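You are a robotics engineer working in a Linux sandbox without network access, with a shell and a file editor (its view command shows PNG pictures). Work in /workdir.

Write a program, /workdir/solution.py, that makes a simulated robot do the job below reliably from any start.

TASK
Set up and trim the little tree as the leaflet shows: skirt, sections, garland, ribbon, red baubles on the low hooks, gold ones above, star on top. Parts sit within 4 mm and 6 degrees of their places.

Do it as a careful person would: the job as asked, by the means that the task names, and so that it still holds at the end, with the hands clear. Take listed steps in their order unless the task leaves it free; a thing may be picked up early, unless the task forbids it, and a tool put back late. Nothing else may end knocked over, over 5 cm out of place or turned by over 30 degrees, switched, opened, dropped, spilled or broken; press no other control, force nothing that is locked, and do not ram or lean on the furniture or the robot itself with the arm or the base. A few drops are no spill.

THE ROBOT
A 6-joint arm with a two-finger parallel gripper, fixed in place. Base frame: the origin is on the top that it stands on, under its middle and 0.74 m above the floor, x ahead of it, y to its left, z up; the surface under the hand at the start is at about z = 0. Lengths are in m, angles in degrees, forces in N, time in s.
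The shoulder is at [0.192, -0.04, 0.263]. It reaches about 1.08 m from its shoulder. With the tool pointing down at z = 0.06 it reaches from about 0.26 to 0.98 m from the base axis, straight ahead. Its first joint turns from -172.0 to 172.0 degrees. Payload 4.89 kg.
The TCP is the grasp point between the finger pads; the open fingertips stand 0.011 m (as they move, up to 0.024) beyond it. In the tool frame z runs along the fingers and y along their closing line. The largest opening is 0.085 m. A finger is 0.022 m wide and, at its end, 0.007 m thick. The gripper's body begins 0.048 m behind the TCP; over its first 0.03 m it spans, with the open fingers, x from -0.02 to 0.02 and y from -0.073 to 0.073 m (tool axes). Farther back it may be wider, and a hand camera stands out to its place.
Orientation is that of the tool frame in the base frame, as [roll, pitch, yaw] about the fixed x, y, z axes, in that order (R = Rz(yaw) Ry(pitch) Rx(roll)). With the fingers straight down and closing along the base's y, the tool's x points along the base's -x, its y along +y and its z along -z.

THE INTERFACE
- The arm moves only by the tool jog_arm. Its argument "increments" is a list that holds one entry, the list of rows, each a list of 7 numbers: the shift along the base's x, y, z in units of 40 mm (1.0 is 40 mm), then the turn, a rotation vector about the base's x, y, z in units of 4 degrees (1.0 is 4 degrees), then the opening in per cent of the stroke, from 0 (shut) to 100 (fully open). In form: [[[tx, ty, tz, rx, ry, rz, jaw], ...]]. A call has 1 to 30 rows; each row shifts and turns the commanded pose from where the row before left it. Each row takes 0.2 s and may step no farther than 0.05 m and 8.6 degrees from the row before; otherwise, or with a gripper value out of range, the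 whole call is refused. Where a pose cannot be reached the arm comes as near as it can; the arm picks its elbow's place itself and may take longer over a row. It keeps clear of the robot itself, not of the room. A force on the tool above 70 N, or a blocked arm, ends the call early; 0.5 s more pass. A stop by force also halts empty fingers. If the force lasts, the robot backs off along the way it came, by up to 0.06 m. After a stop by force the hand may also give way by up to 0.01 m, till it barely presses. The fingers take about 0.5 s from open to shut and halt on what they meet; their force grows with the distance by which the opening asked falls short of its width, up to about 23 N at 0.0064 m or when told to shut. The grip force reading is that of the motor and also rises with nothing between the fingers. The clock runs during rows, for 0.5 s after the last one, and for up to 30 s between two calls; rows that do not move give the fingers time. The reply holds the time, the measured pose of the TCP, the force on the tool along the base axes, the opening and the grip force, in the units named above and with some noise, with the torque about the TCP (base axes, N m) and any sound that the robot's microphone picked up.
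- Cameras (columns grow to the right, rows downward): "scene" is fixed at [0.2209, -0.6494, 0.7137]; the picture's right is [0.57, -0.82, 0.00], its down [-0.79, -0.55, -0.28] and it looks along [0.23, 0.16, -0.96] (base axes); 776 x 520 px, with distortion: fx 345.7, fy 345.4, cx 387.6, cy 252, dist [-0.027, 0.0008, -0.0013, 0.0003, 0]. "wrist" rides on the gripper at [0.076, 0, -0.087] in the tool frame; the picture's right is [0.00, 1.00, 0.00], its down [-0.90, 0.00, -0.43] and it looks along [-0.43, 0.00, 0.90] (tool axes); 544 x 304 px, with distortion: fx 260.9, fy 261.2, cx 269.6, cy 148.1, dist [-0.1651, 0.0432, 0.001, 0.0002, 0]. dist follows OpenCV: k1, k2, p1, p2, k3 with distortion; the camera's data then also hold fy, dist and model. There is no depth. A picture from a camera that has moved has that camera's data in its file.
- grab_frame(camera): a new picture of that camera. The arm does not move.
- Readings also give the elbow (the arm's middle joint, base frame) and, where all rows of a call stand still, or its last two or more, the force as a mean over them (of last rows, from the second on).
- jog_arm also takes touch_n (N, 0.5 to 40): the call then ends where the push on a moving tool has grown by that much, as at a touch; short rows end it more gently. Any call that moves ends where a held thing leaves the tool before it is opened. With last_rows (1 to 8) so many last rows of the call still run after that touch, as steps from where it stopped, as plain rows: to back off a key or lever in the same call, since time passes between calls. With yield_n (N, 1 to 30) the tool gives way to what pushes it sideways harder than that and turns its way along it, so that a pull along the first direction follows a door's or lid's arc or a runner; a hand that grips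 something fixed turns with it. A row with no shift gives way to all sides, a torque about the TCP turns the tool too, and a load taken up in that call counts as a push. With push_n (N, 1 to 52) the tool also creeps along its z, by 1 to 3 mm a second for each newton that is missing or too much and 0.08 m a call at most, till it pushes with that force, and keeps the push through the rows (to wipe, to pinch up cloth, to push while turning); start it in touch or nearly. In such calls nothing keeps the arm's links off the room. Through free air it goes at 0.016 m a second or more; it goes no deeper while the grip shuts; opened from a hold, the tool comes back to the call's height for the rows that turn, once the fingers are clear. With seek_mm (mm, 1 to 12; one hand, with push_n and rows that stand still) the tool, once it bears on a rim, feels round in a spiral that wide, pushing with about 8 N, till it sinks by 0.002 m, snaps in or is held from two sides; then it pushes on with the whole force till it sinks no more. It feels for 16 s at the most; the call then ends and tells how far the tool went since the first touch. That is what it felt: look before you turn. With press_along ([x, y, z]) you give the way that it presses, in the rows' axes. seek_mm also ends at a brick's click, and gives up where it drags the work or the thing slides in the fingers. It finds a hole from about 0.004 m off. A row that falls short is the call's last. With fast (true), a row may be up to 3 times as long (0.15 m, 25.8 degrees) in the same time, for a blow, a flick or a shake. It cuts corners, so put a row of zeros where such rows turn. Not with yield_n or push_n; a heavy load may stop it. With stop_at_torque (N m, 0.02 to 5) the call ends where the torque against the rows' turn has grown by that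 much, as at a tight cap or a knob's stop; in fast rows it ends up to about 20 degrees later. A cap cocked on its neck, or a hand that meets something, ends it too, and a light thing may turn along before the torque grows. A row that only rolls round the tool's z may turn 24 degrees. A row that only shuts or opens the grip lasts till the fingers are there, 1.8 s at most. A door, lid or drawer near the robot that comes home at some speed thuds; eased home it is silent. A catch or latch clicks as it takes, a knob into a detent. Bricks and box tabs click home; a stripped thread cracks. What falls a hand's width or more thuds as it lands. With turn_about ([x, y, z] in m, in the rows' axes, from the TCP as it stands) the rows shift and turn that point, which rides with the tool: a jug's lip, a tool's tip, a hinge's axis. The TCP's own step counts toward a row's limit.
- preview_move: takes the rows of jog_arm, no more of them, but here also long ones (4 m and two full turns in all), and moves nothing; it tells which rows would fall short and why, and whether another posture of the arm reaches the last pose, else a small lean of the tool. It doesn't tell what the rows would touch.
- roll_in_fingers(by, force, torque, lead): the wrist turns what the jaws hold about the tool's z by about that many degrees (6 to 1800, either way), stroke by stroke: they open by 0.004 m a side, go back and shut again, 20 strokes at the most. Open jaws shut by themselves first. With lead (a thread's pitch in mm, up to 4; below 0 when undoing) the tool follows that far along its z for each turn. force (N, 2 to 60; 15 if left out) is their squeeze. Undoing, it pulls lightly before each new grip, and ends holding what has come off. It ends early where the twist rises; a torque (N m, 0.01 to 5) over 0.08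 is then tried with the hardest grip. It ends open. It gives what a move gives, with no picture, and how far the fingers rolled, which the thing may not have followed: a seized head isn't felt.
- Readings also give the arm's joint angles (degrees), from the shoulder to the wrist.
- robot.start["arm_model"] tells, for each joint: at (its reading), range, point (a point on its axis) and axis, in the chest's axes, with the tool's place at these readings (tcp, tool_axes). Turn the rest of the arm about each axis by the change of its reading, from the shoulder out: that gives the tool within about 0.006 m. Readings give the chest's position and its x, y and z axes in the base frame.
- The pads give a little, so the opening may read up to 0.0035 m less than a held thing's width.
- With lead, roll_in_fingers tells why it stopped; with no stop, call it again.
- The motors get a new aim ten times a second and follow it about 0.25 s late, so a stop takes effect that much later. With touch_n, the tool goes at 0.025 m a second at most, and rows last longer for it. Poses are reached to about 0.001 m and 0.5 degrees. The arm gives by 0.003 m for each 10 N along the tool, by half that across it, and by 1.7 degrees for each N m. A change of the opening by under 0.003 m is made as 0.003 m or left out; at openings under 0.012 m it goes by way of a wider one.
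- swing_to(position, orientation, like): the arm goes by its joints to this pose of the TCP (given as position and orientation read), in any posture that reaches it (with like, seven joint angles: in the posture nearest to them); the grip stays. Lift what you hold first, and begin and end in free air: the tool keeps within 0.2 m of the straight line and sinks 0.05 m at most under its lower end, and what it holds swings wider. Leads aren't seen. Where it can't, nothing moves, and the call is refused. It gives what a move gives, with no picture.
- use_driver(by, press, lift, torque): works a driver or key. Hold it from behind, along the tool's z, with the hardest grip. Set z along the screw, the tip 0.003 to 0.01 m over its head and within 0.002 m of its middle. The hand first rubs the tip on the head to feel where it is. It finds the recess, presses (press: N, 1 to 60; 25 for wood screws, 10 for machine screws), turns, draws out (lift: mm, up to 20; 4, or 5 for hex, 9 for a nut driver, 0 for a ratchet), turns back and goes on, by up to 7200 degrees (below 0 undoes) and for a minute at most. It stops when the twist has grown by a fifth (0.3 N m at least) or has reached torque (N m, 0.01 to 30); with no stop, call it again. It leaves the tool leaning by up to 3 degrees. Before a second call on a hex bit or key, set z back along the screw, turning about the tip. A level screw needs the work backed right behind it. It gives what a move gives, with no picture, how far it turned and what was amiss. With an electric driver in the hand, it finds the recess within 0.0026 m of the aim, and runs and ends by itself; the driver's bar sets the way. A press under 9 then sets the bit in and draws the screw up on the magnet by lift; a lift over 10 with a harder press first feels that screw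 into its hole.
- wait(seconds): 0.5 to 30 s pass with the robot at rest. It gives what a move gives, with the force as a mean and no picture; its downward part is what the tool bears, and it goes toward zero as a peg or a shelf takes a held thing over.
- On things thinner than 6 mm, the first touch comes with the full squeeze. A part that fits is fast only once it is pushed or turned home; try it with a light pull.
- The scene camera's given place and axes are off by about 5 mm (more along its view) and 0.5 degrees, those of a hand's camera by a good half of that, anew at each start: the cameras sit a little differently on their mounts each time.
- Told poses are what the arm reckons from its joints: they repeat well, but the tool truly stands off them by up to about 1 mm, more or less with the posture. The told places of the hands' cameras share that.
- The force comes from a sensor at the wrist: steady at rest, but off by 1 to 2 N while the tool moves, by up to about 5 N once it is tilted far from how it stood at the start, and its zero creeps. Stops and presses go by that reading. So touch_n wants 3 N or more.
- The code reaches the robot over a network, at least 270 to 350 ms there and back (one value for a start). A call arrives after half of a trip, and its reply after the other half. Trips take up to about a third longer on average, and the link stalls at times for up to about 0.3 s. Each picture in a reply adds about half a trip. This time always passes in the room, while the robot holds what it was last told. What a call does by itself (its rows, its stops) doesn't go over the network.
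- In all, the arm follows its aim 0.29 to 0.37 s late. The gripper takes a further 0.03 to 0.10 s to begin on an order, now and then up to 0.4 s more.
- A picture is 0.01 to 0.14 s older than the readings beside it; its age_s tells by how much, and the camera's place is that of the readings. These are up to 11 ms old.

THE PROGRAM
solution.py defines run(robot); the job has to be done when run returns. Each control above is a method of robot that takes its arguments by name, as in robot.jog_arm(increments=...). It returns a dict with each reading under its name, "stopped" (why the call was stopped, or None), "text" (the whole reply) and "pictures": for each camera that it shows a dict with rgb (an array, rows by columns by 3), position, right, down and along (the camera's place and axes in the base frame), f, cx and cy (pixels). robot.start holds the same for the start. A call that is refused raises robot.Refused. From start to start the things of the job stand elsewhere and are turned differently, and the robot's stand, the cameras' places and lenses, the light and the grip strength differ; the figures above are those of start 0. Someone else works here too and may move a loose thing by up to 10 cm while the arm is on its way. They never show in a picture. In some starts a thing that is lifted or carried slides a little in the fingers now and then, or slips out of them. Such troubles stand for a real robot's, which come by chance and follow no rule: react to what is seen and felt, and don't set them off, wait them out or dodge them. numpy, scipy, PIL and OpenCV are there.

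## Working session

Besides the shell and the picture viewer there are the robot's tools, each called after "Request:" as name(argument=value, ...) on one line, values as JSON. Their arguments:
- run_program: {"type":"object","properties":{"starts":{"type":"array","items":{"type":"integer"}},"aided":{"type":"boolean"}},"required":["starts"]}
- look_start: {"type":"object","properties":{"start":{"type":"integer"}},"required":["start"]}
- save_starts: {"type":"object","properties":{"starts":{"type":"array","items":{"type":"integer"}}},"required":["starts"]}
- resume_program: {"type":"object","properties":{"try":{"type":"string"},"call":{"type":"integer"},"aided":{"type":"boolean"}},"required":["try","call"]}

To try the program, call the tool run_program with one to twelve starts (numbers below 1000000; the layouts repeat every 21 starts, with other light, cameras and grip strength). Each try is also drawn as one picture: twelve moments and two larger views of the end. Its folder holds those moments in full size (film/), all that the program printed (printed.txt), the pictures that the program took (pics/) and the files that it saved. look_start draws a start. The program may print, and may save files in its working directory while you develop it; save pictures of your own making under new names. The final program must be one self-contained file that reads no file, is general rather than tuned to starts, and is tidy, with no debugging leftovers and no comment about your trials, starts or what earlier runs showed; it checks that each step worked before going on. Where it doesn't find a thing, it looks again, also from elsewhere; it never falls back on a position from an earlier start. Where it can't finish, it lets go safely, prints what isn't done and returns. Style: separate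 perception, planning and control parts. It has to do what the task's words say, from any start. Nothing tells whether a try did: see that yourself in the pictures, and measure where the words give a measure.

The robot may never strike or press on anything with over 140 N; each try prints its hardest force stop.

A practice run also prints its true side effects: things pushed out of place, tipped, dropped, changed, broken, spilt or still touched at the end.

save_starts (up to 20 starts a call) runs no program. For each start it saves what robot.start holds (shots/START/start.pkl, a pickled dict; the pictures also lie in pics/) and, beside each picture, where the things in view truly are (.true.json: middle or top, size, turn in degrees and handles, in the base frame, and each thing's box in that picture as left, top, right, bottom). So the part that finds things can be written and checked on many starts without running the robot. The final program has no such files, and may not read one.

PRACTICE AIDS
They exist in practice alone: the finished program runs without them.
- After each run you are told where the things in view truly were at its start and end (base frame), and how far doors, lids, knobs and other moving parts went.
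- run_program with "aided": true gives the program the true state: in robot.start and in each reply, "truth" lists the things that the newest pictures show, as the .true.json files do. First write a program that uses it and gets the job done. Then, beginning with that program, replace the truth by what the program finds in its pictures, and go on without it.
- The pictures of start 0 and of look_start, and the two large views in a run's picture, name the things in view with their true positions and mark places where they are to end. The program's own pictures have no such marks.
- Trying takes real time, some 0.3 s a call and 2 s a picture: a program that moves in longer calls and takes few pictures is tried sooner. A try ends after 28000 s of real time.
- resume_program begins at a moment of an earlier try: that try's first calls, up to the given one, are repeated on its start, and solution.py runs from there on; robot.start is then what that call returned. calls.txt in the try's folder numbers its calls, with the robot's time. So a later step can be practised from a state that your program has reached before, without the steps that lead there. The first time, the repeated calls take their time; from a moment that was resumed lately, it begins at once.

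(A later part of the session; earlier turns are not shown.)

```bash
cd /workdir; awk '/TEST DROP middle/{f=1} f' runs/069_start3014/log.txt | grep -v "check_tree\|fix tree" | cut -c1-150 | head -230
```

```text
NOTE TEST DROP middle 0.012
     shut to 0.0
PRINT Trouble: the middle section was dropped by the test.
     jog {'touch_n': 10} t 311.1 [0.3644, -0.5044, 0.3684] left [ 0.  -0.2  0.1] F [0.1, 0.5, -0.4] gap 0.0 None
== middle t 325.7 cpu 76
  # p032_middle_locate_on_its_peg t 330.1 hand [ 0.41  -0.516  0.331] [180. -20.   0.]
  # p033_middle_locate_on_its_peg t 335.1 hand [ 0.366 -0.522  0.337] [90. -8. -0.]
  # p034_middle_locate_on_its_peg t 340.2 hand [ 0.331 -0.516  0.333] [180.   4.  -0.]
  # p035_middle_locate_on_its_peg t 345.3 hand [ 0.366 -0.591  0.322] [-90.  16.   0.]
     seated? middle 0.17/144 err -17 -166 151 y38 tilt 0/136
     fix seated !!NO 0.17/144 [ 0.3666 -0.5171  0.1451] yaw 0.2 tilt 0.0  
  # p036_middle_locate_sight t 349.8 hand [ 0.29  -0.548  0.319] [-150.   20.   -0.]
  # p037_middle_locate_sight t 359.5 hand [ 0.447 -0.527  0.319] [-15.  20.  -0.]
  # p038_middle_locate_sight t 366.3 hand [ 0.29  -0.462  0.319] [150.  20.   0.]
     fix middle OK 0.27/123 [ 0.4003 -0.3965  0.    ] yaw 63.4 tilt 0.0 err 16 -46 6 y11 tilt 0/136 
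  # p039_middle_locate_sight t 376.5 hand [ 0.339 -0.335  0.192] [135.  20.  -0.]
  # p040_middle_locate_sight t 380.8 hand [ 0.423 -0.314  0.191] [75. 20.  0.]
  # p041_middle_locate_sight t 385.0 hand [ 0.484 -0.374  0.192] [15. 20. -0.]
     fix middle OK 0.21/133 [ 0.3979 -0.414   0.    ] yaw 15.0 tilt 0.0 err 14 -63 6 y-37 tilt 0/136 
  # p042_middle_centre_ring_ring_offset t 395.3 hand [ 0.367 -0.518  0.234] [-0. -0.  0.]
  # p043_middle_centre_ring_ring_offset t 402.8 hand [ 0.367 -0.517  0.233] [180.  -0.  -0.]
     fix garland !!NO 0.04/160 [ 0.3662 -0.5149  0.1044] yaw 135.8 tilt 0.4 err -3 -44 -2 y0 tilt 0/19 
  # p044_middle_centre_ring_ring_offset t 407.8 hand [ 0.367 -0.517  0.233] [90. -0.  0.]
  # p045_middle_centre_ring_ring_offset t 415.0 hand [ 0.368 -0.516  0.233] [-90.   0.  -0.]
     fix garland !!NO 0.05/162 [ 0.3678 -0.5151  0.1044] yaw 135.8 tilt 0.4 err -1 -44 -2 y-0 tilt 0/19 
PRINT Trouble: the garland is not in its place.
     jog {'touch_n': 10} t 418.5 [0.3675, -0.5157, 0.2733] left [ 0.  -0.5 -0.4] F [0.7, 0.3, -0.5] gap 0.0 None
== garland t 436.3 cpu 93
  # p048_garland_locate_sight t 440.1 hand [ 0.292 -0.516  0.267] [180.  20.   0.]
  # p049_garland_locate_sight t 444.3 hand [ 0.33  -0.452  0.267] [120.  20.  -0.]
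  # p050_garland_locate_sight t 450.2 hand [ 0.33  -0.581  0.266] [-120.   20.    0.]
     fix garland OK 0.67/268 [ 0.3684 -0.4753  0.1063] yaw -1.0 tilt 19.2 err -0 -3 -0 y0 tilt 19/19 
  # p051_garland_locate_sight t 453.6 hand [ 0.331 -0.538  0.268] [-120.   20.   -0.]
  # p052_garland_locate_sight t 457.6 hand [ 0.295 -0.474  0.269] [180.  20.  -0.]
  # p053_garland_locate_sight t 467.6 hand [ 0.406 -0.537  0.269] [-60.  20.   0.]
     fix garland OK 0.72/263 [ 0.3683 -0.475   0.106 ] yaw -0.9 tilt 18.8 err -0 -2 -0 y-0 tilt 19/19 
   grip garland [105.  -0.   0.] world [106.  17.   8.]
  # p054_garland_take_close_on t 481.1 hand [ 0.31  -0.467  0.181] [106.  17.   8.]
     fix garland OK 0.49/74 [ 0.3683 -0.4753  0.106 ] yaw -0.9 tilt 18.6 err -0 -3 -0 y-0 tilt 19/19 
     jog {'touch_n': 5} t 484.0 [0.3093, -0.4764, 0.1586] left [-0.2  0.9 -0.3] F [-0.5, 0.6, 0.3] gap 0.0299 None
     jog {'touch_n': 5} t 487.7 [0.3073, -0.4816, 0.1392] left [ 0.7 -0.2  0.1] F [-0.6, 0.4, 0.4] gap 0.0299 None
     shut to 0.0112
  # p055_garland_take_gauge t 491.4 hand [ 0.307 -0.482  0.159] [106.  17.   8.]
     fix garland OK 0.45/59 [ 0.3675 -0.4773  0.1256] yaw -2.1 tilt 17.8 err -0 -3 -1 y0 tilt 18/19 change [ 0.  -2.2 -0.5] [ 0.6  0.1 -1.4]
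  # p056_garland_bring_gauge t 496.3 hand [ 0.335 -0.462  0.206] [32.  1.  0.]
     fix garland OK 0.46/61 [ 0.3689 -0.5169  0.1799] yaw -73.2 tilt 0.4 err -1 -2 -0 y0 tilt 0/1 change [0.4 2.  0.8] [-0.3 -0.3  1.1]
     jog {'touch_n': 4} t 502.6 [0.3339, -0.4613, 0.1354] left [-0.3 -0.  -0.1] F [0.1, 0.0, 0.1] gap 0.0112 None
  # p057_garland_centre_ring_ring_offset t 510.1 hand [ 0.366 -0.516  0.232] [ 0. -0.  0.]
  # p058_garland_centre_ring_ring_offset t 517.4 hand [ 0.366 -0.517  0.232] [180.  -0.  -0.]
     fix garland OK 0.65/161 [ 0.3672 -0.5177  0.104 ] yaw -74.7 tilt 0.5 err -1 -3 -1 y0 tilt 1/0 
   ring off [ 1.1 -1.   0. ]
== middle t 517.4 cpu 100
  # p059_middle_locate_sight t 520.8 hand [ 0.442 -0.414  0.188] [180. -20.   0.]
     fix middle OK 0.44/36 [ 0.3693 -0.3454  0.    ] yaw 73.7 tilt 0.0 err -15 6 6 y22 tilt 0/136 
  # p060_middle_locate_sight t 524.9 hand [ 0.414 -0.345  0.187] [-180.  -20.    0.]
     fix middle OK 0.30/36 [ 0.3868 -0.3849  0.    ] yaw 73.3 tilt 0.0 err 3 -34 6 y21 tilt 0/136 
  # p061_middle_locate_sight t 529.0 hand [ 0.431 -0.385  0.187] [180. -20.   0.]
     fix middle OK 0.34/36 [ 0.4232 -0.3606  0.    ] yaw 59.6 tilt 0.0 err 39 -10 6 y8 tilt 0/136 
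  # p062_middle_seek_searches t 534.0 hand [ 0.283 -0.361  0.257] [-180.   20.    0.]
  # p063_middle_seek_searches t 538.3 hand [ 0.353 -0.239  0.258] [120.  20.   0.]
     fix middle OK 0.29/84 [ 0.4488 -0.3979  0.    ] yaw 50.6 tilt 0.0 err 65 -47 6 y-1 tilt 0/136 
  # p064_middle_seek_sight t 547.3 hand [ 0.406 -0.323  0.192] [120.  20.  -0.]
  # p065_middle_seek_sight t 551.4 hand [ 0.492 -0.323  0.191] [60. 20. -0.]
  # p066_middle_seek_sight t 557.0 hand [ 0.363 -0.397  0.192] [180.  20.   0.]
     fix middle OK 0.18/122 [ 0.386  -0.4065 -0.    ] yaw 21.3 tilt 0.0 err 2 -55 5 y-31 tilt 0/136 
  # p067_middle_seek_sight t 566.9 hand [ 0.303 -0.384  0.191] [165.  20.  -0.]
  # p068_middle_seek_sight t 571.1 hand [ 0.364 -0.324  0.192] [104.  20.   0.]
  # p069_middle_seek_sight t 575.1 hand [ 0.446 -0.346  0.192] [45. 20.  0.]
     fix middle OK 0.29/120 [ 0.4142 -0.4242  0.    ] yaw 28.4 tilt 0.0 err 30 -73 6 y-24 tilt 0/136 
  # p070_middle_seek_sight t 584.8 hand [ 0.475 -0.364  0.191] [45. 20.  0.]
  # p071_middle_seek_sight t 589.1 hand [ 0.392 -0.341  0.191] [105.  20.  -0.]
  # p072_middle_seek_sight t 595.0 hand [ 0.525 -0.453  0.175] [-15.  30.   0.]
     fix middle OK 0.24/133 [ 0.3868 -0.3995 -0.0001] yaw 110.2 tilt 4.8 err 0 -46 5 y-32 tilt 5/136 
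     fix middle OK 0.28/89 [ 0.3919 -0.4101 -0.    ] yaw 43.8 tilt 0.0 err 8 -59 5 y-8 tilt 0/136 
  # p073_middle_seek_sight t 610.6 hand [ 0.478 -0.41   0.192] [ 0. 20.  0.]
  # p074_middle_seek_sight t 614.9 hand [ 0.434 -0.335  0.192] [60. 20. -0.]
  # p075_middle_seek_sight t 618.9 hand [ 0.349 -0.336  0.191] [120.  20.   0.]
     fix middle OK 0.24/132 [ 0.3546 -0.415   0.0018] yaw 40.8 tilt 10.5 err -35 -70 7 y-11 tilt 11/136 
  # p076_middle_seek_sight t 628.5 hand [ 0.31  -0.344  0.193] [120.  20.   0.]
  # p077_middle_seek_sight t 633.0 hand [ 0.412 -0.356  0.193] [45. 20.  0.]
  # p078_middle_seek_sight t 639.2 hand [ 0.238 -0.417  0.176] [-180.   30.   -0.]
     fix middle OK 0.26/137 [ 0.3637 -0.4162 -0.    ] yaw 56.9 tilt 0.0 err -20 -65 5 y5 tilt 0/136 
   grip middle section None
PRINT Trouble: there is no way to grip the middle section.
     jog {'touch_n': 10} t 649.9 [0.2383, -0.4176, 0.2154] left [-0.1  0.2  0.7] F [0.0, -0.9, 1.0] gap 0.0207 None
== middle t 664.4 cpu 153
  # p081_middle_locate_sight t 668.5 hand [ 0.29  -0.374  0.192] [150.  20.   0.]
  # p082_middle_locate_sight t 672.7 hand [ 0.363 -0.33   0.192] [90. 20.  0.]
  # p083_middle_locate_sight t 676.8 hand [ 0.438 -0.373  0.192] [30. 20. -0.]
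     fix middle OK 0.25/128 [ 0.4031 -0.4161  0.0004] yaw 34.9 tilt 3.9 err 20 -62 6 y-17 tilt 4/136 
  # p084_middle_locate_sight t 686.5 hand [ 0.478 -0.372  0.192] [30. 20. -0.]
  # p085_middle_locate_sight t 690.5 hand [ 0.404 -0.329  0.192] [90. 20.  0.]
  # p086_middle_locate_sight t 694.8 hand [ 0.304 -0.358  0.175] [150.  30.   0.]
     fix middle OK 0.24/144 [ 0.395 -0.411  0.   ] yaw 42.0 tilt 0.0 err 11 -60 6 y-10 tilt 0/136 
  # p087_middle_centre_ring_ring_offset t 708.2 hand [ 0.367 -0.517  0.234] [ 0. -0. -0.]
  # p088_middle_centre_ring_ring_offset t 716.8 hand [ 0.367 -0.517  0.234] [180.   0.   0.]
     fix garland OK 0.69/163 [ 0.367  -0.5178  0.1041] yaw -74.7 tilt 0.3 err -1 -3 -1 y-0 tilt 0/0 
   ring off [ 0.8 -1.   0. ]
  # p089_middle_locate_sight t 720.1 hand [ 0.439 -0.412  0.187] [180. -20.  -0.]
     fix middle OK 0.43/36 [ 0.3698 -0.3458  0.    ] yaw 73.7 tilt 0.0 err -14 5 6 y22 tilt 0/136 
  # p090_middle_locate_sight t 724.2 hand [ 0.414 -0.345  0.187] [-180.  -20.   -0.]
     fix middle OK 0.33/36 [ 0.3902 -0.3631 -0.    ] yaw 85.6 tilt 0.0 err 6 -12 5 y34 tilt 0/136 
  # p091_middle_locate_sight t 728.1 hand [ 0.435 -0.363  0.187] [180. -20.  -0.]
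     fix middle OK 0.32/48 [ 0.3708 -0.3553  0.    ] yaw 84.1 tilt 0.0 err -13 -4 6 y32 tilt 0/136 
  # p092_middle_seek_searches t 733.1 hand [ 0.231 -0.355  0.257] [180.  20.   1.]
  # p093_middle_seek_searches t 737.1 hand [ 0.3   -0.233  0.257] [120.  20.  -0.]
     fix middle OK 0.40/84 [ 0.4346 -0.4275  0.    ] yaw 21.0 tilt 0.0 err 51 -76 6 y-31 tilt 0/136 
  # p094_middle_seek_sight t 746.4 hand [ 0.392 -0.354  0.191] [120.  20.  -0.]
  # p095_middle_seek_sight t 750.6 hand [ 0.477 -0.352  0.192] [60. 20.  0.]
  # p096_middle_seek_sight t 754.6 hand [ 0.521 -0.428  0.192] [ 0. 20. -0.]
     fix middle OK 0.20/132 [ 0.379  -0.3972  0.0081] yaw 23.1 tilt 2.2 err -6 -48 14 y-29 tilt 2/136 
  # p097_middle_seek_sight t 763.9 hand [ 0.464 -0.398  0.199] [ 0. 20. -0.]
  # p098_middle_seek_sight t 767.9 hand [ 0.422 -0.324  0.2  ] [60. 20.  0.]
  # p099_middle_seek_sight t 772.2 hand [ 0.335 -0.323  0.2  ] [120.  20.   0.]
     fix middle OK 0.20/139 [ 0.4029 -0.4074  0.    ] yaw 11.8 tilt 0.0 err 19 -56 6 y-40 tilt 0/136 
  # p100_middle_seek_sight t 781.4 hand [ 0.36  -0.333  0.192] [120.  20.   0.]
  # p101_middle_seek_sight t 785.4 hand [ 0.446 -0.333  0.192] [60. 20.  0.]
  # p102_middle_seek_sight t 789.6 hand [ 0.488 -0.407  0.192] [-0. 20. -0.]
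     fix middle OK 0.22/129 [ 0.4204 -0.4285  0.002 ] yaw 2.3 tilt 1.8 err 38 -77 7 y40 tilt 2/136 
     fix middle OK 0.28/96 [ 0.3887 -0.4052  0.    ] yaw 48.2 tilt 0.0 err 5 -54 6 y-4 tilt 0/136 
  # p103_middle_seek_sight t 803.6 hand [ 0.475 -0.406  0.192] [-0. 20. -0.]
  # p104_middle_seek_sight t 807.6 hand [ 0.432 -0.33   0.192] [60. 20.  0.]
  # p105_middle_seek_sight t 811.7 hand [ 0.347 -0.331  0.191] [120.  20.  -0.]
     fix middle OK 0.22/81 [ 0.3191 -0.3378  0.0422] yaw 77.3 tilt 32.4 err -57 35 41 y25 tilt 32/136 
  # p106_middle_seek_sight t 821.8 hand [ 0.28  -0.252  0.231] [120.  20.   0.]
  # p107_middle_seek_sight t 826.1 hand [ 0.366 -0.254  0.231] [60. 20. -0.]
  # p108_middle_seek_sight t 831.7 hand [ 0.236 -0.327  0.231] [179.  20.   0.]
     fix middle OK 0.32/128 [ 0.4134 -0.4251  0.0056] yaw 118.6 tilt 8.9 err 31 -81 11 y-23 tilt 9/136 
  # p109_middle_seek_sight t 842.8 hand [ 0.372 -0.353  0.198] [120.  20.  -0.]
  # p110_middle_seek_sight t 847.0 hand [ 0.458 -0.354  0.197] [59. 20.  0.]
  # p111_middle_seek_sight t 851.0 hand [ 0.5   -0.43   0.197] [-1. 20. -0.]
     fix middle OK 0.25/126 [ 0.3678 -0.3982  0.0128] yaw 119.1 tilt 4.6 err -13 -49 18 y-23 tilt 5/136 
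  # p112_middle_searches_overview t 865.1 hand [ 0.246 -0.8    0.365] [180.  -0.  -0.]
  # p113_middle_searches_overview t 869.7 hand [ 0.311 -0.45   0.375] [180. -10.   0.]
  # p114_middle_searches_overview t 874.1 hand [ 0.311 -0.1    0.374] [180. -10.   0.]
     fix middle !!NO 0.00/24 [ 0.0637 -0.1349  0.    ] yaw -0.0 tilt 0.0 err -320 216 6 y38 tilt 0/136 
  # p115_middle_searches_overview t 883.2 hand [ 0.2   -0.716  0.366] [90. -0. -0.]
  # p116_middle_searches_overview t 887.3 hand [ 0.199 -0.43   0.374] [ 90. -10.   0.]
  # p117_middle_searches_overview t 891.7 hand [ 0.201 -0.081  0.375] [ 90. -10.   0.]
     fix middle OK 0.41/48 [ 0.4025 -0.4103 -0.0006] yaw 129.7 tilt 3.6 err 16 -58 5 y-12 tilt 4/136 
  # p118_middle_seek_sight t 899.5 hand [ 0.401 -0.323  0.191] [90. 20. -0.]
  # p119_middle_seek_sight t 903.5 hand [ 0.475 -0.367  0.191] [30. 20. -0.]
  # p120_middle_seek_sight t 910.6 hand [ 0.303 -0.352  0.175] [150.  30.   0.]
     fix middle OK 0.23/144 [ 0.402  -0.4125 -0.0025] yaw 127.5 tilt 4.4 err 21 -60 3 y-14 tilt 4/136 
   grip middle section None
PRINT Trouble: there is no way to grip the middle section.
     jog {'touch_n': 10} t 921.4 [0.3026, -0.3517, 0.214] left [ 0.1 -0.3  0.6] F [-1.1, -0.7, 0.8] gap 0.0207 None
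== middle t 934.8 cpu 239
  # p123_middle_locate_sight t 939.7 hand [ 0.36  -0.337  0.189] [121.  20.  -0.]
  # p124_middle_locate_sight t 944.0 hand [ 0.446 -0.338  0.189] [60. 20.  0.]
  # p125_middle_locate_sight t 948.4 hand [ 0.487 -0.434  0.188] [-14.  20.  -0.]
     fix middle OK 0.25/83 [ 0.3548 -0.3236  0.0401] yaw -1.0 tilt 26.9 err -17 43 41 y37 tilt 27/136 
  # p126_middle_locate_sight t 958.4 hand [ 0.444 -0.338  0.23 ] [-15.  20.   0.]
  # p127_middle_locate_sight t 962.7 hand [ 0.421 -0.254  0.23 ] [46. 20.  0.]
  # p128_middle_locate_sight t 972.1 hand [ 0.362 -0.403  0.23 ] [-89.  20.   0.]
     fix middle OK 0.24/120 [ 0.3928 -0.3996  0.    ] yaw 12.9 tilt 0.0 err 9 -49 6 y-39 tilt 0/136 
  # p129_middle_locate_sight t 990.0 hand [ 0.476 -0.421  0.191] [-15.  20.  -0.]
  # p130_middle_locate_sight t 997.0 hand [ 0.318 -0.357  0.191] [151.  20.   0.]
  # p131_middle_locate_sight t 1002.5 hand [ 0.453 -0.338  0.192] [46. 20. -0.]
     fix middle OK 0.21/132 [ 0.4134 -0.4204  0.    ] yaw 30.4 tilt 0.0 err 29 -69 6 y-22 tilt 0/136 
  # p132_middle_seek_searches t 1012.6 hand [ 0.511 -0.32   0.258] [46. 20.  0.]
  # p133_middle_seek_searches t 1016.9 hand [ 0.375 -0.285  0.258] [106.  20.  -0.]
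     fix middle OK 0.27/84 [ 0.3559 -0.4139 -0.    ] yaw 38.7 tilt 0.0 err -28 -63 5 y-13 tilt 0/136 
  # p134_middle_seek_sight t 1025.6 hand [ 0.332 -0.331  0.192] [106.  20.   0.]
  # p135_middle_seek_sight t 1029.6 hand [ 0.272 -0.392  0.192] [166.  20.  -0.]
  # p136_middle_seek_sight t 1035.2 hand [ 0.416 -0.352  0.191] [46. 20. -0.]
     fix middle OK 0.31/102 [ 0.4109 -0.4222  0.    ] yaw 30.6 tilt 0.0 err 27 -71 6 y-21 tilt 0/136 
  # p137_middle_seek_sight t 1044.8 hand [ 0.471 -0.361  0.192] [46. 20.  0.]
  # p138_middle_seek_sight t 1048.8 hand [ 0.387 -0.339  0.192] [105.  20.  -0.]
  # p139_middle_seek_sight t 1054.6 hand [ 0.522 -0.45   0.174] [-14.  30.  -0.]
     fix middle OK 0.23/133 [ 0.3803 -0.3988  0.0023] yaw 23.7 tilt 3.5 err -5 -46 8 y-28 tilt 3/136 
  # p140_middle_seek_sight t 1064.3 hand [ 0.465 -0.396  0.195] [ 1. 20.  0.]
  # p141_middle_seek_sight t 1068.5 hand [ 0.421 -0.323  0.194] [61. 20. -0.]
  # p142_middle_seek_sight t 1072.6 hand [ 0.336 -0.324  0.194] [121.  20.   0.]
     fix middle OK 0.22/140 [ 0.4043 -0.4123  0.    ] yaw 11.3 tilt 0.0 err 20 -61 6 y-41 tilt 0/136 
     fix middle OK 0.25/96 [ 0.394  -0.4064  0.    ] yaw 16.4 tilt 0.0 err 10 -55 6 y-36 tilt 0/136 
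  # p143_middle_seek_sight t 1087.7 hand [ 0.35  -0.332  0.192] [121.  20.   0.]
  # p144_middle_seek_sight t 1091.9 hand [ 0.437 -0.332  0.191] [60. 20.  0.]
  # p145_middle_seek_sight t 1096.0 hand [ 0.48  -0.405  0.192] [ 0. 20.  0.]
     fix middle OK 0.27/107 [ 0.3488 -0.4121  0.0002] yaw 133.3 tilt 5.7 err -34 -57 5 y-9 tilt 6/136 
  # p146_middle_seek_sight t 1106.4 hand [ 0.424 -0.367  0.192] [31. 20.  0.]
  # p147_middle_seek_sight t 1110.4 hand [ 0.349 -0.325  0.192] [90. 20. -0.]
  # p148_middle_seek_sight t 1114.4 hand [ 0.275 -0.368  0.192] [150.  20.   0.]
     fix middle OK 0.21/138 [ 0.3611 -0.3937  0.    ] yaw 66.8 tilt 0.0 err -23 -43 6 y15 tilt 0/136 
  # p149_middle_seek_sight t 1124.1 hand [ 0.286 -0.352  0.191] [150.  20.  -0.]
  # p150_middle_seek_sight t 1128.2 hand [ 0.36  -0.307  0.192] [91. 20.  0.]
  # p151_middle_seek_sight t 1132.5 hand [ 0.436 -0.35   0.192] [30. 20. -0.]
     fix middle OK 0.27/112 [ 0.4195 -0.4213  0.0095] yaw 116.7 tilt 3.6 err 33 -72 15 y-25 tilt 4/136 
  # p152_middle_searches_overview t 1146.0 hand [ 0.246 -0.8    0.366] [180.   0.  -0.]
  # p153_middle_searches_overview t 1150.3 hand [ 0.311 -0.45   0.375] [-180.  -10.    0.]
  # p154_middle_searches_overview t 1154.8 hand [ 0.311 -0.1    0.374] [-180.  -10.   -0.]
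     fix middle !!NO 0.00/24 [ 0.0638 -0.1338  0.    ] yaw -0.0 tilt 0.0 err -320 217 6 y38 tilt 0/136 
  # p155_middle_searches_overview t 1163.8 hand [ 0.2   -0.716  0.366] [90.  0.  0.]
  # p156_middle_searches_overview t 1167.8 hand [ 0.2   -0.431  0.375] [ 90. -10.  -0.]
  # p157_middle_searches_overview t 1172.3 hand [ 0.2   -0.081  0.375] [ 90. -10.  -0.]
     fix middle OK 0.38/50 [ 0.4083 -0.4017 -0.0021] yaw 49.9 tilt 9.5 err 31 -51 3 y-2 tilt 9/136 
  # p158_middle_seek_sight t 1179.9 hand [ 0.411 -0.316  0.189] [90. 20. -0.]
  # p159_middle_seek_sight t 1184.0 hand [ 0.487 -0.359  0.189] [30. 20.  0.]
  # p160_middle_seek_sight t 1188.2 hand [ 0.486 -0.444  0.19 ] [-30.  20.  -0.]
     fix middle OK 0.23/139 [ 0.3889 -0.4111  0.    ] yaw 19.9 tilt 0.0 err 5 -60 6 y-32 tilt 0/136 
  # p161_middle_seek_sight t 1198.7 hand [ 0.475 -0.412  0.191] [-0. 20.  0.]
  # p162_middle_seek_sight t 1202.9 hand [ 0.432 -0.337  0.192] [60. 20.  0.]
  # p163_middle_seek_sight t 1207.1 hand [ 0.345 -0.336  0.192] [120.  20.  -0.]
     fix middle OK 0.25/140 [ 0.4    -0.4184  0.0022] yaw 15.6 tilt 2.9 err 17 -65 8 y-36 tilt 3/136 
  # p164_middle_centre_ring_ring_offset t 1221.2 hand [ 0.368 -0.518  0.232] [ 0.  0. -0.]
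  # p165_middle_centre_ring_ring_offset t 1229.8 hand [ 0.368 -0.518  0.234] [-180.   -0.    0.]
     fix garland OK 0.69/162 [ 0.3673 -0.5176  0.1039] yaw -74.7 tilt 0.5 err -1 -3 -1 y-0 tilt 1/0 
   ring off [ 1.2 -0.8  0. ]
  # p166_middle_locate_sight t 1233.2 hand [ 0.444 -0.419  0.189] [-180.  -20.    0.]
     fix middle OK 0.39/36 [ 0.3725 -0.3502  0.    ] yaw 70.3 tilt 0.0 err -11 1 6 y18 tilt 0/136 
  # p167_middle_locate_sight t 1237.3 hand [ 0.417 -0.35   0.187] [180. -20.   0.]
     fix middle OK 0.32/36 [ 0.3913 -0.3639 -0.    ] yaw 84.1 tilt 0.0 err 7 -13 5 y32 tilt 0/136 
  # p168_middle_locate_sight t 1241.3 hand [ 0.436 -0.364  0.187] [-180.  -20.    0.]
     fix middle OK 0.30/39 [ 0.3973 -0.3516 -0.    ] yaw 41.8 tilt 0.0 err 13 -1 5 y-10 tilt 0/136 
   grip middle section [30. -0.  0.] world [72. -0.  0.]
  # p169_middle_take_close_on t 1252.3 hand [ 0.397 -0.352  0.123] [72. -0.  0.]
     fix middle !!NO 0.00/35 [ 0.3973 -0.3516 -0.    ] yaw 41.8 tilt 0.0 err 13 -1 5 y-10 tilt 0/136 
PRINT Trouble: the middle section is not where it was.
     jog {'touch_n': 10} t 1255.8 [0.3973, -0.3515, 0.1623] left [ 0.  -0.3  0.8] F [0.4, 0.3, 0.5] gap 0.0428 None
== middle t 1268.8 cpu 345
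  # p172_middle_locate_sight t 1273.0 hand [ 0.312 -0.351  0.191] [180.  20.  -0.]
  # p173_middle_locate_sight t 1277.0 hand [ 0.354 -0.277  0.192] [120.  20.  -0.]
  # p174_middle_locate_sight t 1283.9 hand [ 0.42  -0.435  0.192] [-75.  20.   0.]
     fix middle OK 0.20/123 [ 0.3484 -0.4067  0.0064] yaw 65.9 tilt 1.3 err -36 -57 12 y14 tilt 1/136 
  # p175_middle_locate_sight t 1303.4 hand [ 0.423 -0.364  0.199] [30. 20. -0.]
  # p176_middle_locate_sight t 1310.1 hand [ 0.262 -0.407  0.199] [180.  20.   0.]
  # p177_middle_locate_sight t 1314.2 hand [ 0.305 -0.333  0.198] [120.  20.  -0.]
     fix middle OK 0.25/132 [ 0.4133 -0.4275  0.0036] yaw 109.8 tilt 12.9 err 36 -84 8 y-32 tilt 13/136 
  # p178_middle_locate_sight t 1325.0 hand [ 0.373 -0.356  0.194] [120.  20.   0.]
  # p179_middle_locate_sight t 1329.0 hand [ 0.46  -0.356  0.195] [60. 20.  0.]
```

```bash
cd /workdir; awk '/TEST DROP middle/{f=1} f' runs/069_start3018/log.txt | grep -v "check_tree\|fix tree" | cut -c1-150 | head -130
```

```text
NOTE TEST DROP middle 0.03
     shut to 0.0
PRINT Trouble: the middle section was dropped by the test.
     jog {'touch_n': 10} t 318.9 [0.3676, -0.4509, 0.3695] left [-0.1 -0.3 -0.2] F [0.6, -0.3, -0.2] gap 0.0 None
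== middle t 331.2 cpu 72
  # p032_middle_locate_on_its_peg t 337.1 hand [ 0.418 -0.479  0.331] [180. -20.   0.]
  # p033_middle_locate_on_its_peg t 342.2 hand [ 0.374 -0.485  0.337] [90. -8. -0.]
  # p034_middle_locate_on_its_peg t 347.4 hand [ 0.339 -0.48   0.334] [-180.    3.   -0.]
  # p035_middle_locate_on_its_peg t 352.6 hand [ 0.374 -0.554  0.322] [-90.  16.   0.]
     seated? middle 0.13/144 err 53 -102 82 y42 tilt 0/64
     fix seated !!NO 0.13/144 [ 0.3746 -0.4793  0.1442] yaw 10.6 tilt 0.0  
  # p036_middle_locate_sight t 356.3 hand [ 0.325 -0.525  0.313] [-120.   20.    0.]
  # p037_middle_locate_sight t 367.1 hand [ 0.444 -0.494  0.312] [-30.  20.  -0.]
  # p038_middle_locate_sight t 376.2 hand [ 0.283 -0.451  0.312] [179.  20.   0.]
     fix middle OK 0.31/132 [ 0.335  -0.3816 -0.    ] yaw 77.9 tilt 0.0 err 13 -5 -63 y19 tilt 0/64 
  # p039_middle_locate_sight t 386.2 hand [ 0.249 -0.38   0.192] [179.  20.   0.]
  # p040_middle_locate_sight t 390.2 hand [ 0.293 -0.306  0.192] [119.  20.  -0.]
  # p041_middle_locate_sight t 394.6 hand [ 0.394 -0.284  0.174] [59. 30.  0.]
     fix middle OK 0.21/96 [ 0.3336 -0.4151  0.0971] yaw 77.3 tilt 39.9 err -4 -15 24 y18 tilt 40/64 
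  # p042_middle_locate_sight t 404.4 hand [ 0.37  -0.329  0.284] [59. 20.  0.]
  # p043_middle_locate_sight t 408.8 hand [ 0.413 -0.406  0.284] [-1. 20. -0.]
  # p044_middle_locate_sight t 414.8 hand [ 0.285 -0.329  0.284] [119.  20.   0.]
     fix middle OK 0.18/115 [ 0.2262 -0.4748  0.    ] yaw 18.3 tilt 0.0 err -96 -98 -62 y-41 tilt 0/64 
  # p045_middle_seek_searches t 425.4 hand [ 0.158 -0.352  0.258] [120.  20.   0.]
  # p046_middle_seek_searches t 429.6 hand [ 0.298 -0.354  0.258] [59. 20.  0.]
     fix middle OK 0.22/74 [ 0.3217 -0.4447  0.1044] yaw 69.3 tilt 41.8 err -28 -59 31 y10 tilt 42/64 
  # p047_middle_seek_sight t 438.2 hand [ 0.354 -0.366  0.291] [59. 20.  0.]
  # p048_middle_seek_sight t 442.3 hand [ 0.394 -0.442  0.292] [-1. 20. -0.]
  # p049_middle_seek_sight t 448.4 hand [ 0.267 -0.366  0.292] [119.  20.   0.]
     fix middle OK 0.21/125 [ 0.3444 -0.4511  0.1117] yaw 11.2 tilt 9.3 err 20 -68 49 y42 tilt 9/64 
  # p050_middle_seek_sight t 458.2 hand [ 0.302 -0.373  0.303] [119.  20.  -0.]
  # p051_middle_seek_sight t 462.3 hand [ 0.387 -0.374  0.303] [60. 20. -0.]
  # p052_middle_seek_sight t 468.0 hand [ 0.257 -0.447  0.303] [179.  20.   0.]
     fix middle OK 0.20/132 [ 0.3399 -0.4447  0.109 ] yaw 32.9 tilt 27.4 err -0 -59 42 y-26 tilt 27/64 
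NOTE shift middle section
   grip middle section [45. -0.  0.] world [ 74.   4. -27.]
  # p053_middle_take_close_on t 485.0 hand [ 0.289 -0.422  0.217] [ 74.   4. -27.]
     fix middle OK 0.22/24 [ 0.3398 -0.4447  0.109 ] yaw 32.9 tilt 27.4 err -0 -59 42 y-26 tilt 27/64 
     jog {'touch_n': 5} t 487.8 [0.2992, -0.4266, 0.1945] left [0.2 0.3 0.3] F [-0.4, -0.8, -1.1] gap 0.0432 None
     jog {'touch_n': 5} t 491.5 [0.3079, -0.4303, 0.1763] left [-0.1  0.2  0.7] F [-0.5, -0.7, -1.0] gap 0.0432 None
     shut to 0.0
PRINT Trouble: the fingers missed the middle section.
     jog {'touch_n': 10} t 498.2 [0.2911, -0.4236, 0.2123] left [ 0.2  0.9 -0.4] F [-0.1, -0.7, -1.6] gap 0.0432 None
== middle t 511.6 cpu 118
  # p056_middle_locate_on_its_peg t 516.2 hand [ 0.418 -0.479  0.331] [180. -20.   0.]
  # p057_middle_locate_on_its_peg t 521.4 hand [ 0.374 -0.485  0.336] [90. -8. -0.]
  # p058_middle_locate_on_its_peg t 526.5 hand [ 0.339 -0.48   0.334] [180.   4.   0.]
  # p059_middle_locate_on_its_peg t 531.7 hand [ 0.373 -0.554  0.322] [-90.  16.   0.]
     seated? middle 0.15/192 err 52 -102 82 y42 tilt 0/64
     fix seated !!NO 0.15/192 [ 0.374  -0.4789  0.1442] yaw 100.9 tilt 0.0  
  # p060_middle_locate_sight t 534.8 hand [ 0.332 -0.527  0.298] [-90.  20.  -0.]
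  # p061_middle_locate_sight t 546.4 hand [ 0.405 -0.485  0.298] [-31.  20.   0.]
  # p062_middle_locate_sight t 556.4 hand [ 0.257 -0.483  0.298] [-150.   20.   -0.]
     fix middle OK 0.27/141 [ 0.3161 -0.3745 -0.    ] yaw 59.8 tilt 0.0 err -6 2 -63 y1 tilt 0/64 
  # p063_middle_locate_sight t 566.9 hand [ 0.242 -0.418  0.192] [-150.   20.   -0.]
  # p064_middle_locate_sight t 571.2 hand [ 0.242 -0.331  0.192] [150.  20.   0.]
  # p065_middle_locate_sight t 575.4 hand [ 0.316 -0.288  0.192] [90. 20.  0.]
     fix middle OK 0.28/108 [ 0.3345 -0.4205  0.0941] yaw 71.3 tilt 47.7 err -11 -21 17 y12 tilt 48/64 
  # p066_middle_locate_sight t 583.5 hand [ 0.324 -0.324  0.279] [90. 20.  0.]
  # p067_middle_locate_sight t 587.6 hand [ 0.399 -0.367  0.279] [30. 20. -0.]
  # p068_middle_locate_sight t 593.3 hand [ 0.249 -0.367  0.279] [150.  20.  -0.]
     fix middle OK 0.21/112 [ 0.2614 -0.4514  0.    ] yaw 44.0 tilt 0.0 err -61 -74 -62 y-15 tilt 0/64 
  # p069_middle_seek_searches t 605.1 hand [ 0.191 -0.331  0.258] [120.  20.  -0.]
  # p070_middle_seek_searches t 610.8 hand [ 0.126 -0.487  0.258] [-165.   20.    0.]
     fix middle OK 0.28/66 [ 0.3462 -0.4218  0.1042] yaw 6.9 tilt 40.1 err 16 -18 32 y38 tilt 40/64 
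  # p071_middle_seek_sight t 618.5 hand [ 0.259 -0.431  0.291] [-165.   20.    0.]
  # p072_middle_seek_sight t 622.6 hand [ 0.282 -0.349  0.291] [135.  20.  -0.]
  # p073_middle_seek_sight t 628.2 hand [ 0.32  -0.492  0.291] [-105.   20.    0.]
     fix middle OK 0.29/142 [ 0.3359 -0.414   0.0905] yaw 6.6 tilt 45.0 err -10 -17 15 y38 tilt 45/64 
  # p074_middle_seek_sight t 637.8 hand [ 0.302 -0.488  0.277] [-105.   20.    0.]
  # p075_middle_seek_sight t 641.9 hand [ 0.242 -0.427  0.276] [-166.   20.   -0.]
  # p076_middle_seek_sight t 651.7 hand [ 0.385 -0.466  0.276] [-45.  20.  -0.]
     fix middle OK 0.25/144 [ 0.3507 -0.3805 -0.    ] yaw 68.7 tilt 0.0 err 29 -3 -63 y10 tilt 0/64 
  # p077_middle_seek_sight t 663.4 hand [ 0.425 -0.337  0.191] [30. 20. -0.]
  # p078_middle_seek_sight t 667.6 hand [ 0.35  -0.295  0.191] [90. 20. -0.]
  # p079_middle_seek_sight t 672.1 hand [ 0.267 -0.359  0.192] [166.  20.   0.]
     fix middle OK 0.19/108 [ 0.266  -0.4743  0.    ] yaw 82.0 tilt 0.0 err -56 -97 -62 y23 tilt 0/64 
     fix middle OK 0.25/84 [ 0.3317 -0.4043  0.0997] yaw 76.3 tilt 34.0 err 2 -4 30 y17 tilt 34/64 
  # p080_middle_seek_sight t 686.5 hand [ 0.246 -0.372  0.288] [165.  20.  -0.]
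  # p081_middle_seek_sight t 690.5 hand [ 0.304 -0.311  0.288] [105.  20.   0.]
  # p082_middle_seek_sight t 697.7 hand [ 0.269 -0.454  0.288] [-134.   20.    0.]
     fix middle OK 0.18/138 [ 0.3386 -0.4131  0.0952] yaw 11.6 tilt 43.6 err -2 -13 21 y43 tilt 44/64 
NOTE shift middle section
   grip middle section [ 0. 15.  0.] world [  2. -12. -35.]
  # p083_middle_take_close_on t 719.1 hand [ 0.301 -0.345  0.191] [  2. -12. -35.]
     fix middle !!NO 0.02/37 [ 0.3385 -0.4133  0.0952] yaw 11.3 tilt 43.6 err -2 -13 21 y42 tilt 44/64 
PRINT Trouble: the middle section is not where it was.
     jog {'touch_n': 10} t 722.9 [0.3016, -0.3451, 0.2302] left [-0.5  0.4  0.4] F [-1.5, 0.2, -0.4] gap 0.0432 None
== middle t 735.3 cpu 181
  # p086_middle_locate_sight t 739.1 hand [ 0.243 -0.401  0.281] [180.  20.   0.]
  # p087_middle_locate_sight t 743.4 hand [ 0.287 -0.328  0.281] [120.  20.  -0.]
  # p088_middle_locate_sight t 749.0 hand [ 0.287 -0.476  0.282] [-121.   20.    0.]
     fix middle OK 0.20/136 [ 0.3727 -0.3641  0.    ] yaw 30.7 tilt 0.0 err 51 13 -62 y-28 tilt 0/64 
  # p089_middle_locate_sight t 759.5 hand [ 0.287 -0.364  0.192] [180.  20.   0.]
  # p090_middle_locate_sight t 763.8 hand [ 0.33  -0.289  0.192] [119.  20.  -0.]
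  # p091_middle_locate_sight t 769.4 hand [ 0.459 -0.366  0.192] [-1. 20. -0.]
     fix middle OK 0.28/90 [ 0.3655 -0.4084  0.0965] yaw 84.7 tilt 57.6 err 40 5 14 y26 tilt 58/64 
  # p092_middle_locate_sight t 777.9 hand [ 0.45  -0.392  0.279] [-1. 20.  0.]
  # p093_middle_locate_sight t 782.4 hand [ 0.408 -0.317  0.279] [60. 20.  0.]
  # p094_middle_locate_sight t 791.5 hand [ 0.363 -0.478  0.279] [-90.  20.  -0.]
     fix middle OK 0.21/123 [ 0.2627 -0.4203 -0.004 ] yaw 73.7 tilt 5.9 err -55 -44 -67 y15 tilt 6/64 
  # p095_middle_seek_searches t 800.9 hand [ 0.227 -0.556  0.254] [-106.   20.   -0.]
  # p096_middle_seek_searches t 805.0 hand [ 0.129 -0.456  0.253] [-165.   20.   -0.]
     fix middle OK 0.37/75 [ 0.4972 -0.3979 -0.    ] yaw 13.5 tilt 0.0 err 175 -21 -63 y45 tilt 0/64 
  # p097_middle_seek_sight t 814.6 hand [ 0.423 -0.354  0.192] [149.  20.   0.]
  # p098_middle_seek_sight t 818.6 hand [ 0.498 -0.312  0.191] [90. 20.  0.]
  # p099_middle_seek_sight t 824.8 hand [ 0.557 -0.46   0.192] [-45.  20.  -0.]
     fix middle OK 0.21/68 [ 0.3616 -0.4117  0.0949] yaw 78.1 tilt 45.8 err 52 -6 19 y19 tilt 46/64 
  # p100_middle_seek_sight t 830.9 hand [ 0.428 -0.459  0.28 ] [-45.  20.  -0.]
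  # p101_middle_seek_sight t 842.4 hand [ 0.344 -0.482  0.281] [-105.   20.    0.]
  # p102_middle_seek_sight t 852.3 hand [ 0.45  -0.378  0.28 ] [14. 20. -0.]
     fix middle OK 0.29/120 [ 0.2761 -0.444  -0.    ] yaw 32.8 tilt 0.0 err -46 -67 -63 y-26 tilt 0/64 
  # p103_middle_seek_sight t 863.5 hand [ 0.277 -0.358  0.193] [90. 20. -0.]
  # p104_middle_seek_sight t 867.7 hand [ 0.202 -0.4    0.192] [149.  20.   0.]
  # p105_middle_seek_sight t 872.4 hand [ 0.215 -0.504  0.192] [-136.   20.    0.]
     fix middle OK 0.34/111 [ 0.3335 -0.4192  0.0956] yaw 78.3 tilt 43.6 err -14 -27 21 y19 tilt 44/64 
     fix middle OK 0.35/72 [ 0.3644 -0.3745 -0.    ] yaw 63.4 tilt 0.0 err 42 3 -63 y4 tilt 0/64 
  # p106_middle_seek_sight t 885.5 hand [ 0.282 -0.352  0.192] [165.  20.   0.]
  # p107_middle_seek_sight t 889.8 hand [ 0.343 -0.291  0.192] [104.  20.   0.]
  # p108_middle_seek_sight t 894.2 hand [ 0.44  -0.332  0.191] [29. 20. -0.]
     fix middle OK 0.25/81 [ 0.2556 -0.4529  0.    ] yaw 32.2 tilt 0.0 err -66 -76 -62 y-27 tilt 0/64 
  # p109_middle_seek_sight t 903.6 hand [ 0.279 -0.37   0.192] [74. 20. -0.]
  # p110_middle_seek_sight t 909.3 hand [ 0.195 -0.39   0.191] [135.  20.   0.]
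  # p111_middle_seek_sight t 913.6 hand [ 0.172 -0.475  0.192] [-166.   20.    0.]
     fix middle OK 0.24/82 [ 0.3123 -0.4555  0.1002] yaw 71.8 tilt 46.2 err -41 -76 24 y13 tilt 46/64 
  # p112_middle_seek_sight t 920.3 hand [ 0.215 -0.475  0.286] [-166.   20.   -0.]
  # p113_middle_seek_sight t 924.5 hand [ 0.274 -0.537  0.285] [-105.   20.    0.]
  # p114_middle_seek_sight t 930.4 hand [ 0.238 -0.393  0.285] [134.  20.   0.]
     fix middle OK 0.21/132 [ 0.3457 -0.371  -0.0024] yaw 161.7 tilt 6.5 err 22 11 -65 y13 tilt 7/64 
  # p115_middle_searches_overview t 941.3 hand [ 0.246 -0.799  0.365] [-180.   -0.    0.]
```

```bash
cd /workdir; ls -d runs/*_start* | wc -l; grep -h "slipped out" runs/0[2-6]*/printed.txt | sed 's/ [0-9] / /' | sort | uniq -c | sort -rn; for k in "middle section" "small section" "large section" star; do echo "== $k"; for f in $(grep -l "the $k slipped" runs/*/printed.txt); do d=$(dirname $f); echo $d $(tail -1 $f | cut -c1-40) $(grep -B1 -h "PRINT Trouble: the $k slipped" $d/log.txt 2>/dev/null | grep "NOTE slip" | cut -c10-90); done; done; grep -l "The tree is set up" runs/0[2-6]*/printed.txt | wc -l
```

```text
235
     31 Trouble: the red bauble slipped out of the fingers.
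     25 Trouble: the ribbon slipped out of the fingers.
     25 Trouble: the gold bauble slipped out of the fingers.
     17 Trouble: the garland slipped out of the fingers.
     16 Trouble: the skirt slipped out of the fingers.
     15 Trouble: the large section slipped out of the fingers.
     13 Trouble: the star slipped out of the fingers.
     12 Trouble: the small section slipped out of the fingers.
     12 Trouble: the middle section slipped out of the fingers.
      1 Trouble the small section slipped out of the fingers
      1 Giving up: the skirt slipped out of the fingers.
== middle section
runs/025_start26 Not in place: star. at [ 0.4279 -0.3648 0.2304] from [ 0.4322 -0.28 0. ]
runs/039_start63 The tree is set up and trimmed. at [ 0.42 -0.2761 0.1369] from [ 0.4204 -0.2765 -0. ]
runs/042_start94 The tree is set up and trimmed. at [ 0.4503 -0.3416 0.2464] from [ 0.415 -0.3045 0. ]
runs/044_start104 Not in place: small section, red bauble at [ 0.4256 -0.2709 0.1998] from [ 0.4257 -0.2709 -0. ]
runs/044_start105 Not in place: small section, red bauble at [ 0.4095 -0.2716 0.1823] from [ 0.4203 -0.2772 0. ]
runs/045_start108 Refused: row 7 steps farther than a row at [ 0.2776 -0.5202 0.2995] from [ 0.4338 -0.3199 -0. ]
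runs/045_start109 Refused: row 3 steps farther than a row at [ 0.4419 -0.2246 0.2468] from [ 0.4319 -0.2699 -0. ]
runs/045_start110 Not in place: red bauble 1, red bauble 2 at [ 0.4247 -0.3747 0.2465] from [ 0.4314 -0.2803 0. ]
runs/045_start111 Not in place: red bauble 1, red bauble 2 at [ 0.4219 -0.2314 0.1804] from [ 0.4113 -0.2748 -0. ]
runs/046_start112 Trouble: the small section is not to be at [ 0.4386 -0.2598 0.2808] from [ 0.4291 -0.2847 0. ]
runs/046_start113 Not in place: red bauble 1, red bauble 2 at [ 0.3389 -0.3766 0.2524] from [ 0.3824 -0.2702 -0. ]
runs/064_start3019 Not in place: middle section, small sect
== small section
runs/044_start104 Not in place: small section, red bauble at [ 0.3364 -0.478 0.3834] from [ 0.4702 -0.0611 0. ]
runs/044_start105 Not in place: small section, red bauble at [ 0.4025 -0.4564 0.3828] from [ 0.4716 -0.0418 -0. ]
runs/045_start110 Not in place: red bauble 1, red bauble 2 at [ 0.4616 -0.2067 0.2177] from [ 0.4476 -0.0703 0. ] at [ 0.4558 -0.2456 0.1948] from [ 0.4602 -0.1596 0. ] at [ 0.4928 -0.2396 0.1987] from [ 0.511 -0.224 -0. ]
runs/045_start111 Not in place: red bauble 1, red bauble 2 at [ 0.4792 -0.2293 0.2397] from [ 0.4597 -0.0601 -0. ] at [ 0.4644 -0.2451 0.2469] from [ 0.4717 -0.1367 -0. ] at [ 0.4411 -0.3266 0.2865] from [ 0.4719 -0.1929 -0. ]
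runs/046_start112 Trouble: the small section is not to be at [ 0.3734 -0.477 0.3998] from [ 0.4624 -0.0448 -0. ]
runs/046_start113 Not in place: red bauble 1, red bauble 2 at [ 0.4438 -0.3125 0.2818] from [ 0.4668 -0.0557 -0. ]
runs/047_start3 Fail the small section is not to be foun
runs/051_start140 The tree is set up and trimmed. at [ 0.4356 -0.3209 0.2811] from [ 0.462 -0.0595 -0. ]
runs/056_start2125 The tree is set up and trimmed. at [ 0.4775 -0.1997 0.2198] from [ 0.4581 -0.0659 -0. ]
== large section
runs/038_start56 The tree is set up and trimmed. at [ 0.3365 -0.8464 0.2009] from [ 0.3418 -0.9079 0. ]
runs/039_start70 The tree is set up and trimmed. at [ 0.3294 -0.8354 0.2033] from [ 0.3241 -0.9254 -0. ]
runs/043_start96 Not in place: gold bauble 1, star. at [ 0.2926 -0.8658 0.2028] from [ 0.3179 -0.9105 0. ]
runs/044_start104 Not in place: small section, red bauble at [ 0.3377 -0.7642 0.2096] from [ 0.3739 -0.9105 -0. ]
runs/045_start106 Refused: row 11 steps farther than a row at [ 0.3019 -0.7977 0.2066] from [ 0.3039 -0.9095 -0. ]
runs/045_start107 Refused: row 7 steps farther than a row at [ 0.2967 -0.8602 0.1899] from [ 0.3057 -0.8881 0. ]
runs/045_start108 Refused: row 7 steps farther than a row at [ 0.3057 -0.8338 0.2037] from [ 0.3072 -0.967 0. ]
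runs/045_start109 Refused: row 3 steps farther than a row at [ 0.3155 -0.8628 0.2026] from [ 0.3236 -0.922 0. ]
runs/045_start110 Not in place: red bauble 1, red bauble 2 at [ 0.3051 -0.7627 0.2101] from [ 0.3033 -0.9053 -0. ]
runs/045_start111 Not in place: red bauble 1, red bauble 2 at [ 0.256 -0.8945 0.2012] from [ 0.2772 -0.919 0. ]
runs/046_start112 Trouble: the small section is not to be at [ 0.3512 -0.5856 0.2221] from [ 0.3254 -0.9248 0. ]
runs/046_start113 Not in place: red bauble 1, red bauble 2 at [ 0.3096 -0.6444 0.2183] from [ 0.3552 -0.8874 -0. ]
runs/051_start140 The tree is set up and trimmed. at [ 0.3269 -0.8545 0.2015] from [ 0.3418 -0.9064 -0. ]
runs/067_start3019 Not in place: red bauble 1, red bauble 2 at [ 0.3904 -0.7932 0.2062] from [ 0.391 -0.9001 0. ]
runs/069_start3019 Not in place: red bauble 1, red bauble 2 at [ 0.3791 -0.8628 0.1927] from [ 0.3903 -0.9002 -0. ]
== star
runs/029_start30 Not in place: star. at [ 0.2008 -0.2247 0.3603] from [ 0.167 -0.177 0.01 ]
runs/029_start38 The tree is set up and trimmed. at [ 0.2853 -0.3832 0.2659] from [ 0.2078 -0.2469 0.01 ]
runs/032_start39 Not in place: star. at [ 0.1302 -0.3076 0.1489] from [ 0.0935 -0.2453 0.01 ]
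runs/032_start40 The tree is set up and trimmed. at [ 0.2329 -0.245 0.3607] from [ 0.189 -0.1896 0.01 ]
runs/032_start42 The tree is set up and trimmed. at [ 0.2154 -0.35 0.2228] from [ 0.1617 -0.2658 0.01 ]
runs/039_start62 The tree is set up and trimmed. at [ 0.2875 -0.2356 0.1489] from [ 0.2166 -0.1646 0.01 ]
runs/042_start94 The tree is set up and trimmed. at [ 0.2705 -0.3318 0.2441] from [ 0.2177 -0.1712 0.01 ]
runs/042_start95 The tree is set up and trimmed. at [ 0.2771 -0.3923 0.2369] from [ 0.2083 -0.2603 0.01 ]
runs/043_start101 The tree is set up and trimmed. at [ 0.2763 -0.3756 0.2174] from [ 0.208 -0.2478 0.01 ]
runs/043_start102 The tree is set up and trimmed. at [ 0.1313 -0.3246 0.1727] from [ 0.0961 -0.251 0.01 ]
runs/043_start99 Not in place: star. at [ 0.2754 -0.2711 0.3294] from [ 0.2048 -0.1802 0.01 ]
runs/050_start118 The tree is set up and trimmed. at [ 0.2956 -0.2691 0.2204] from [ 0.2313 -0.1598 0.01 ]
runs/050_start120 The tree is set up and trimmed. at [ 0.3627 -0.4925 0.3607] from [ 0.2068 -0.1796 0.01 ]
114
```

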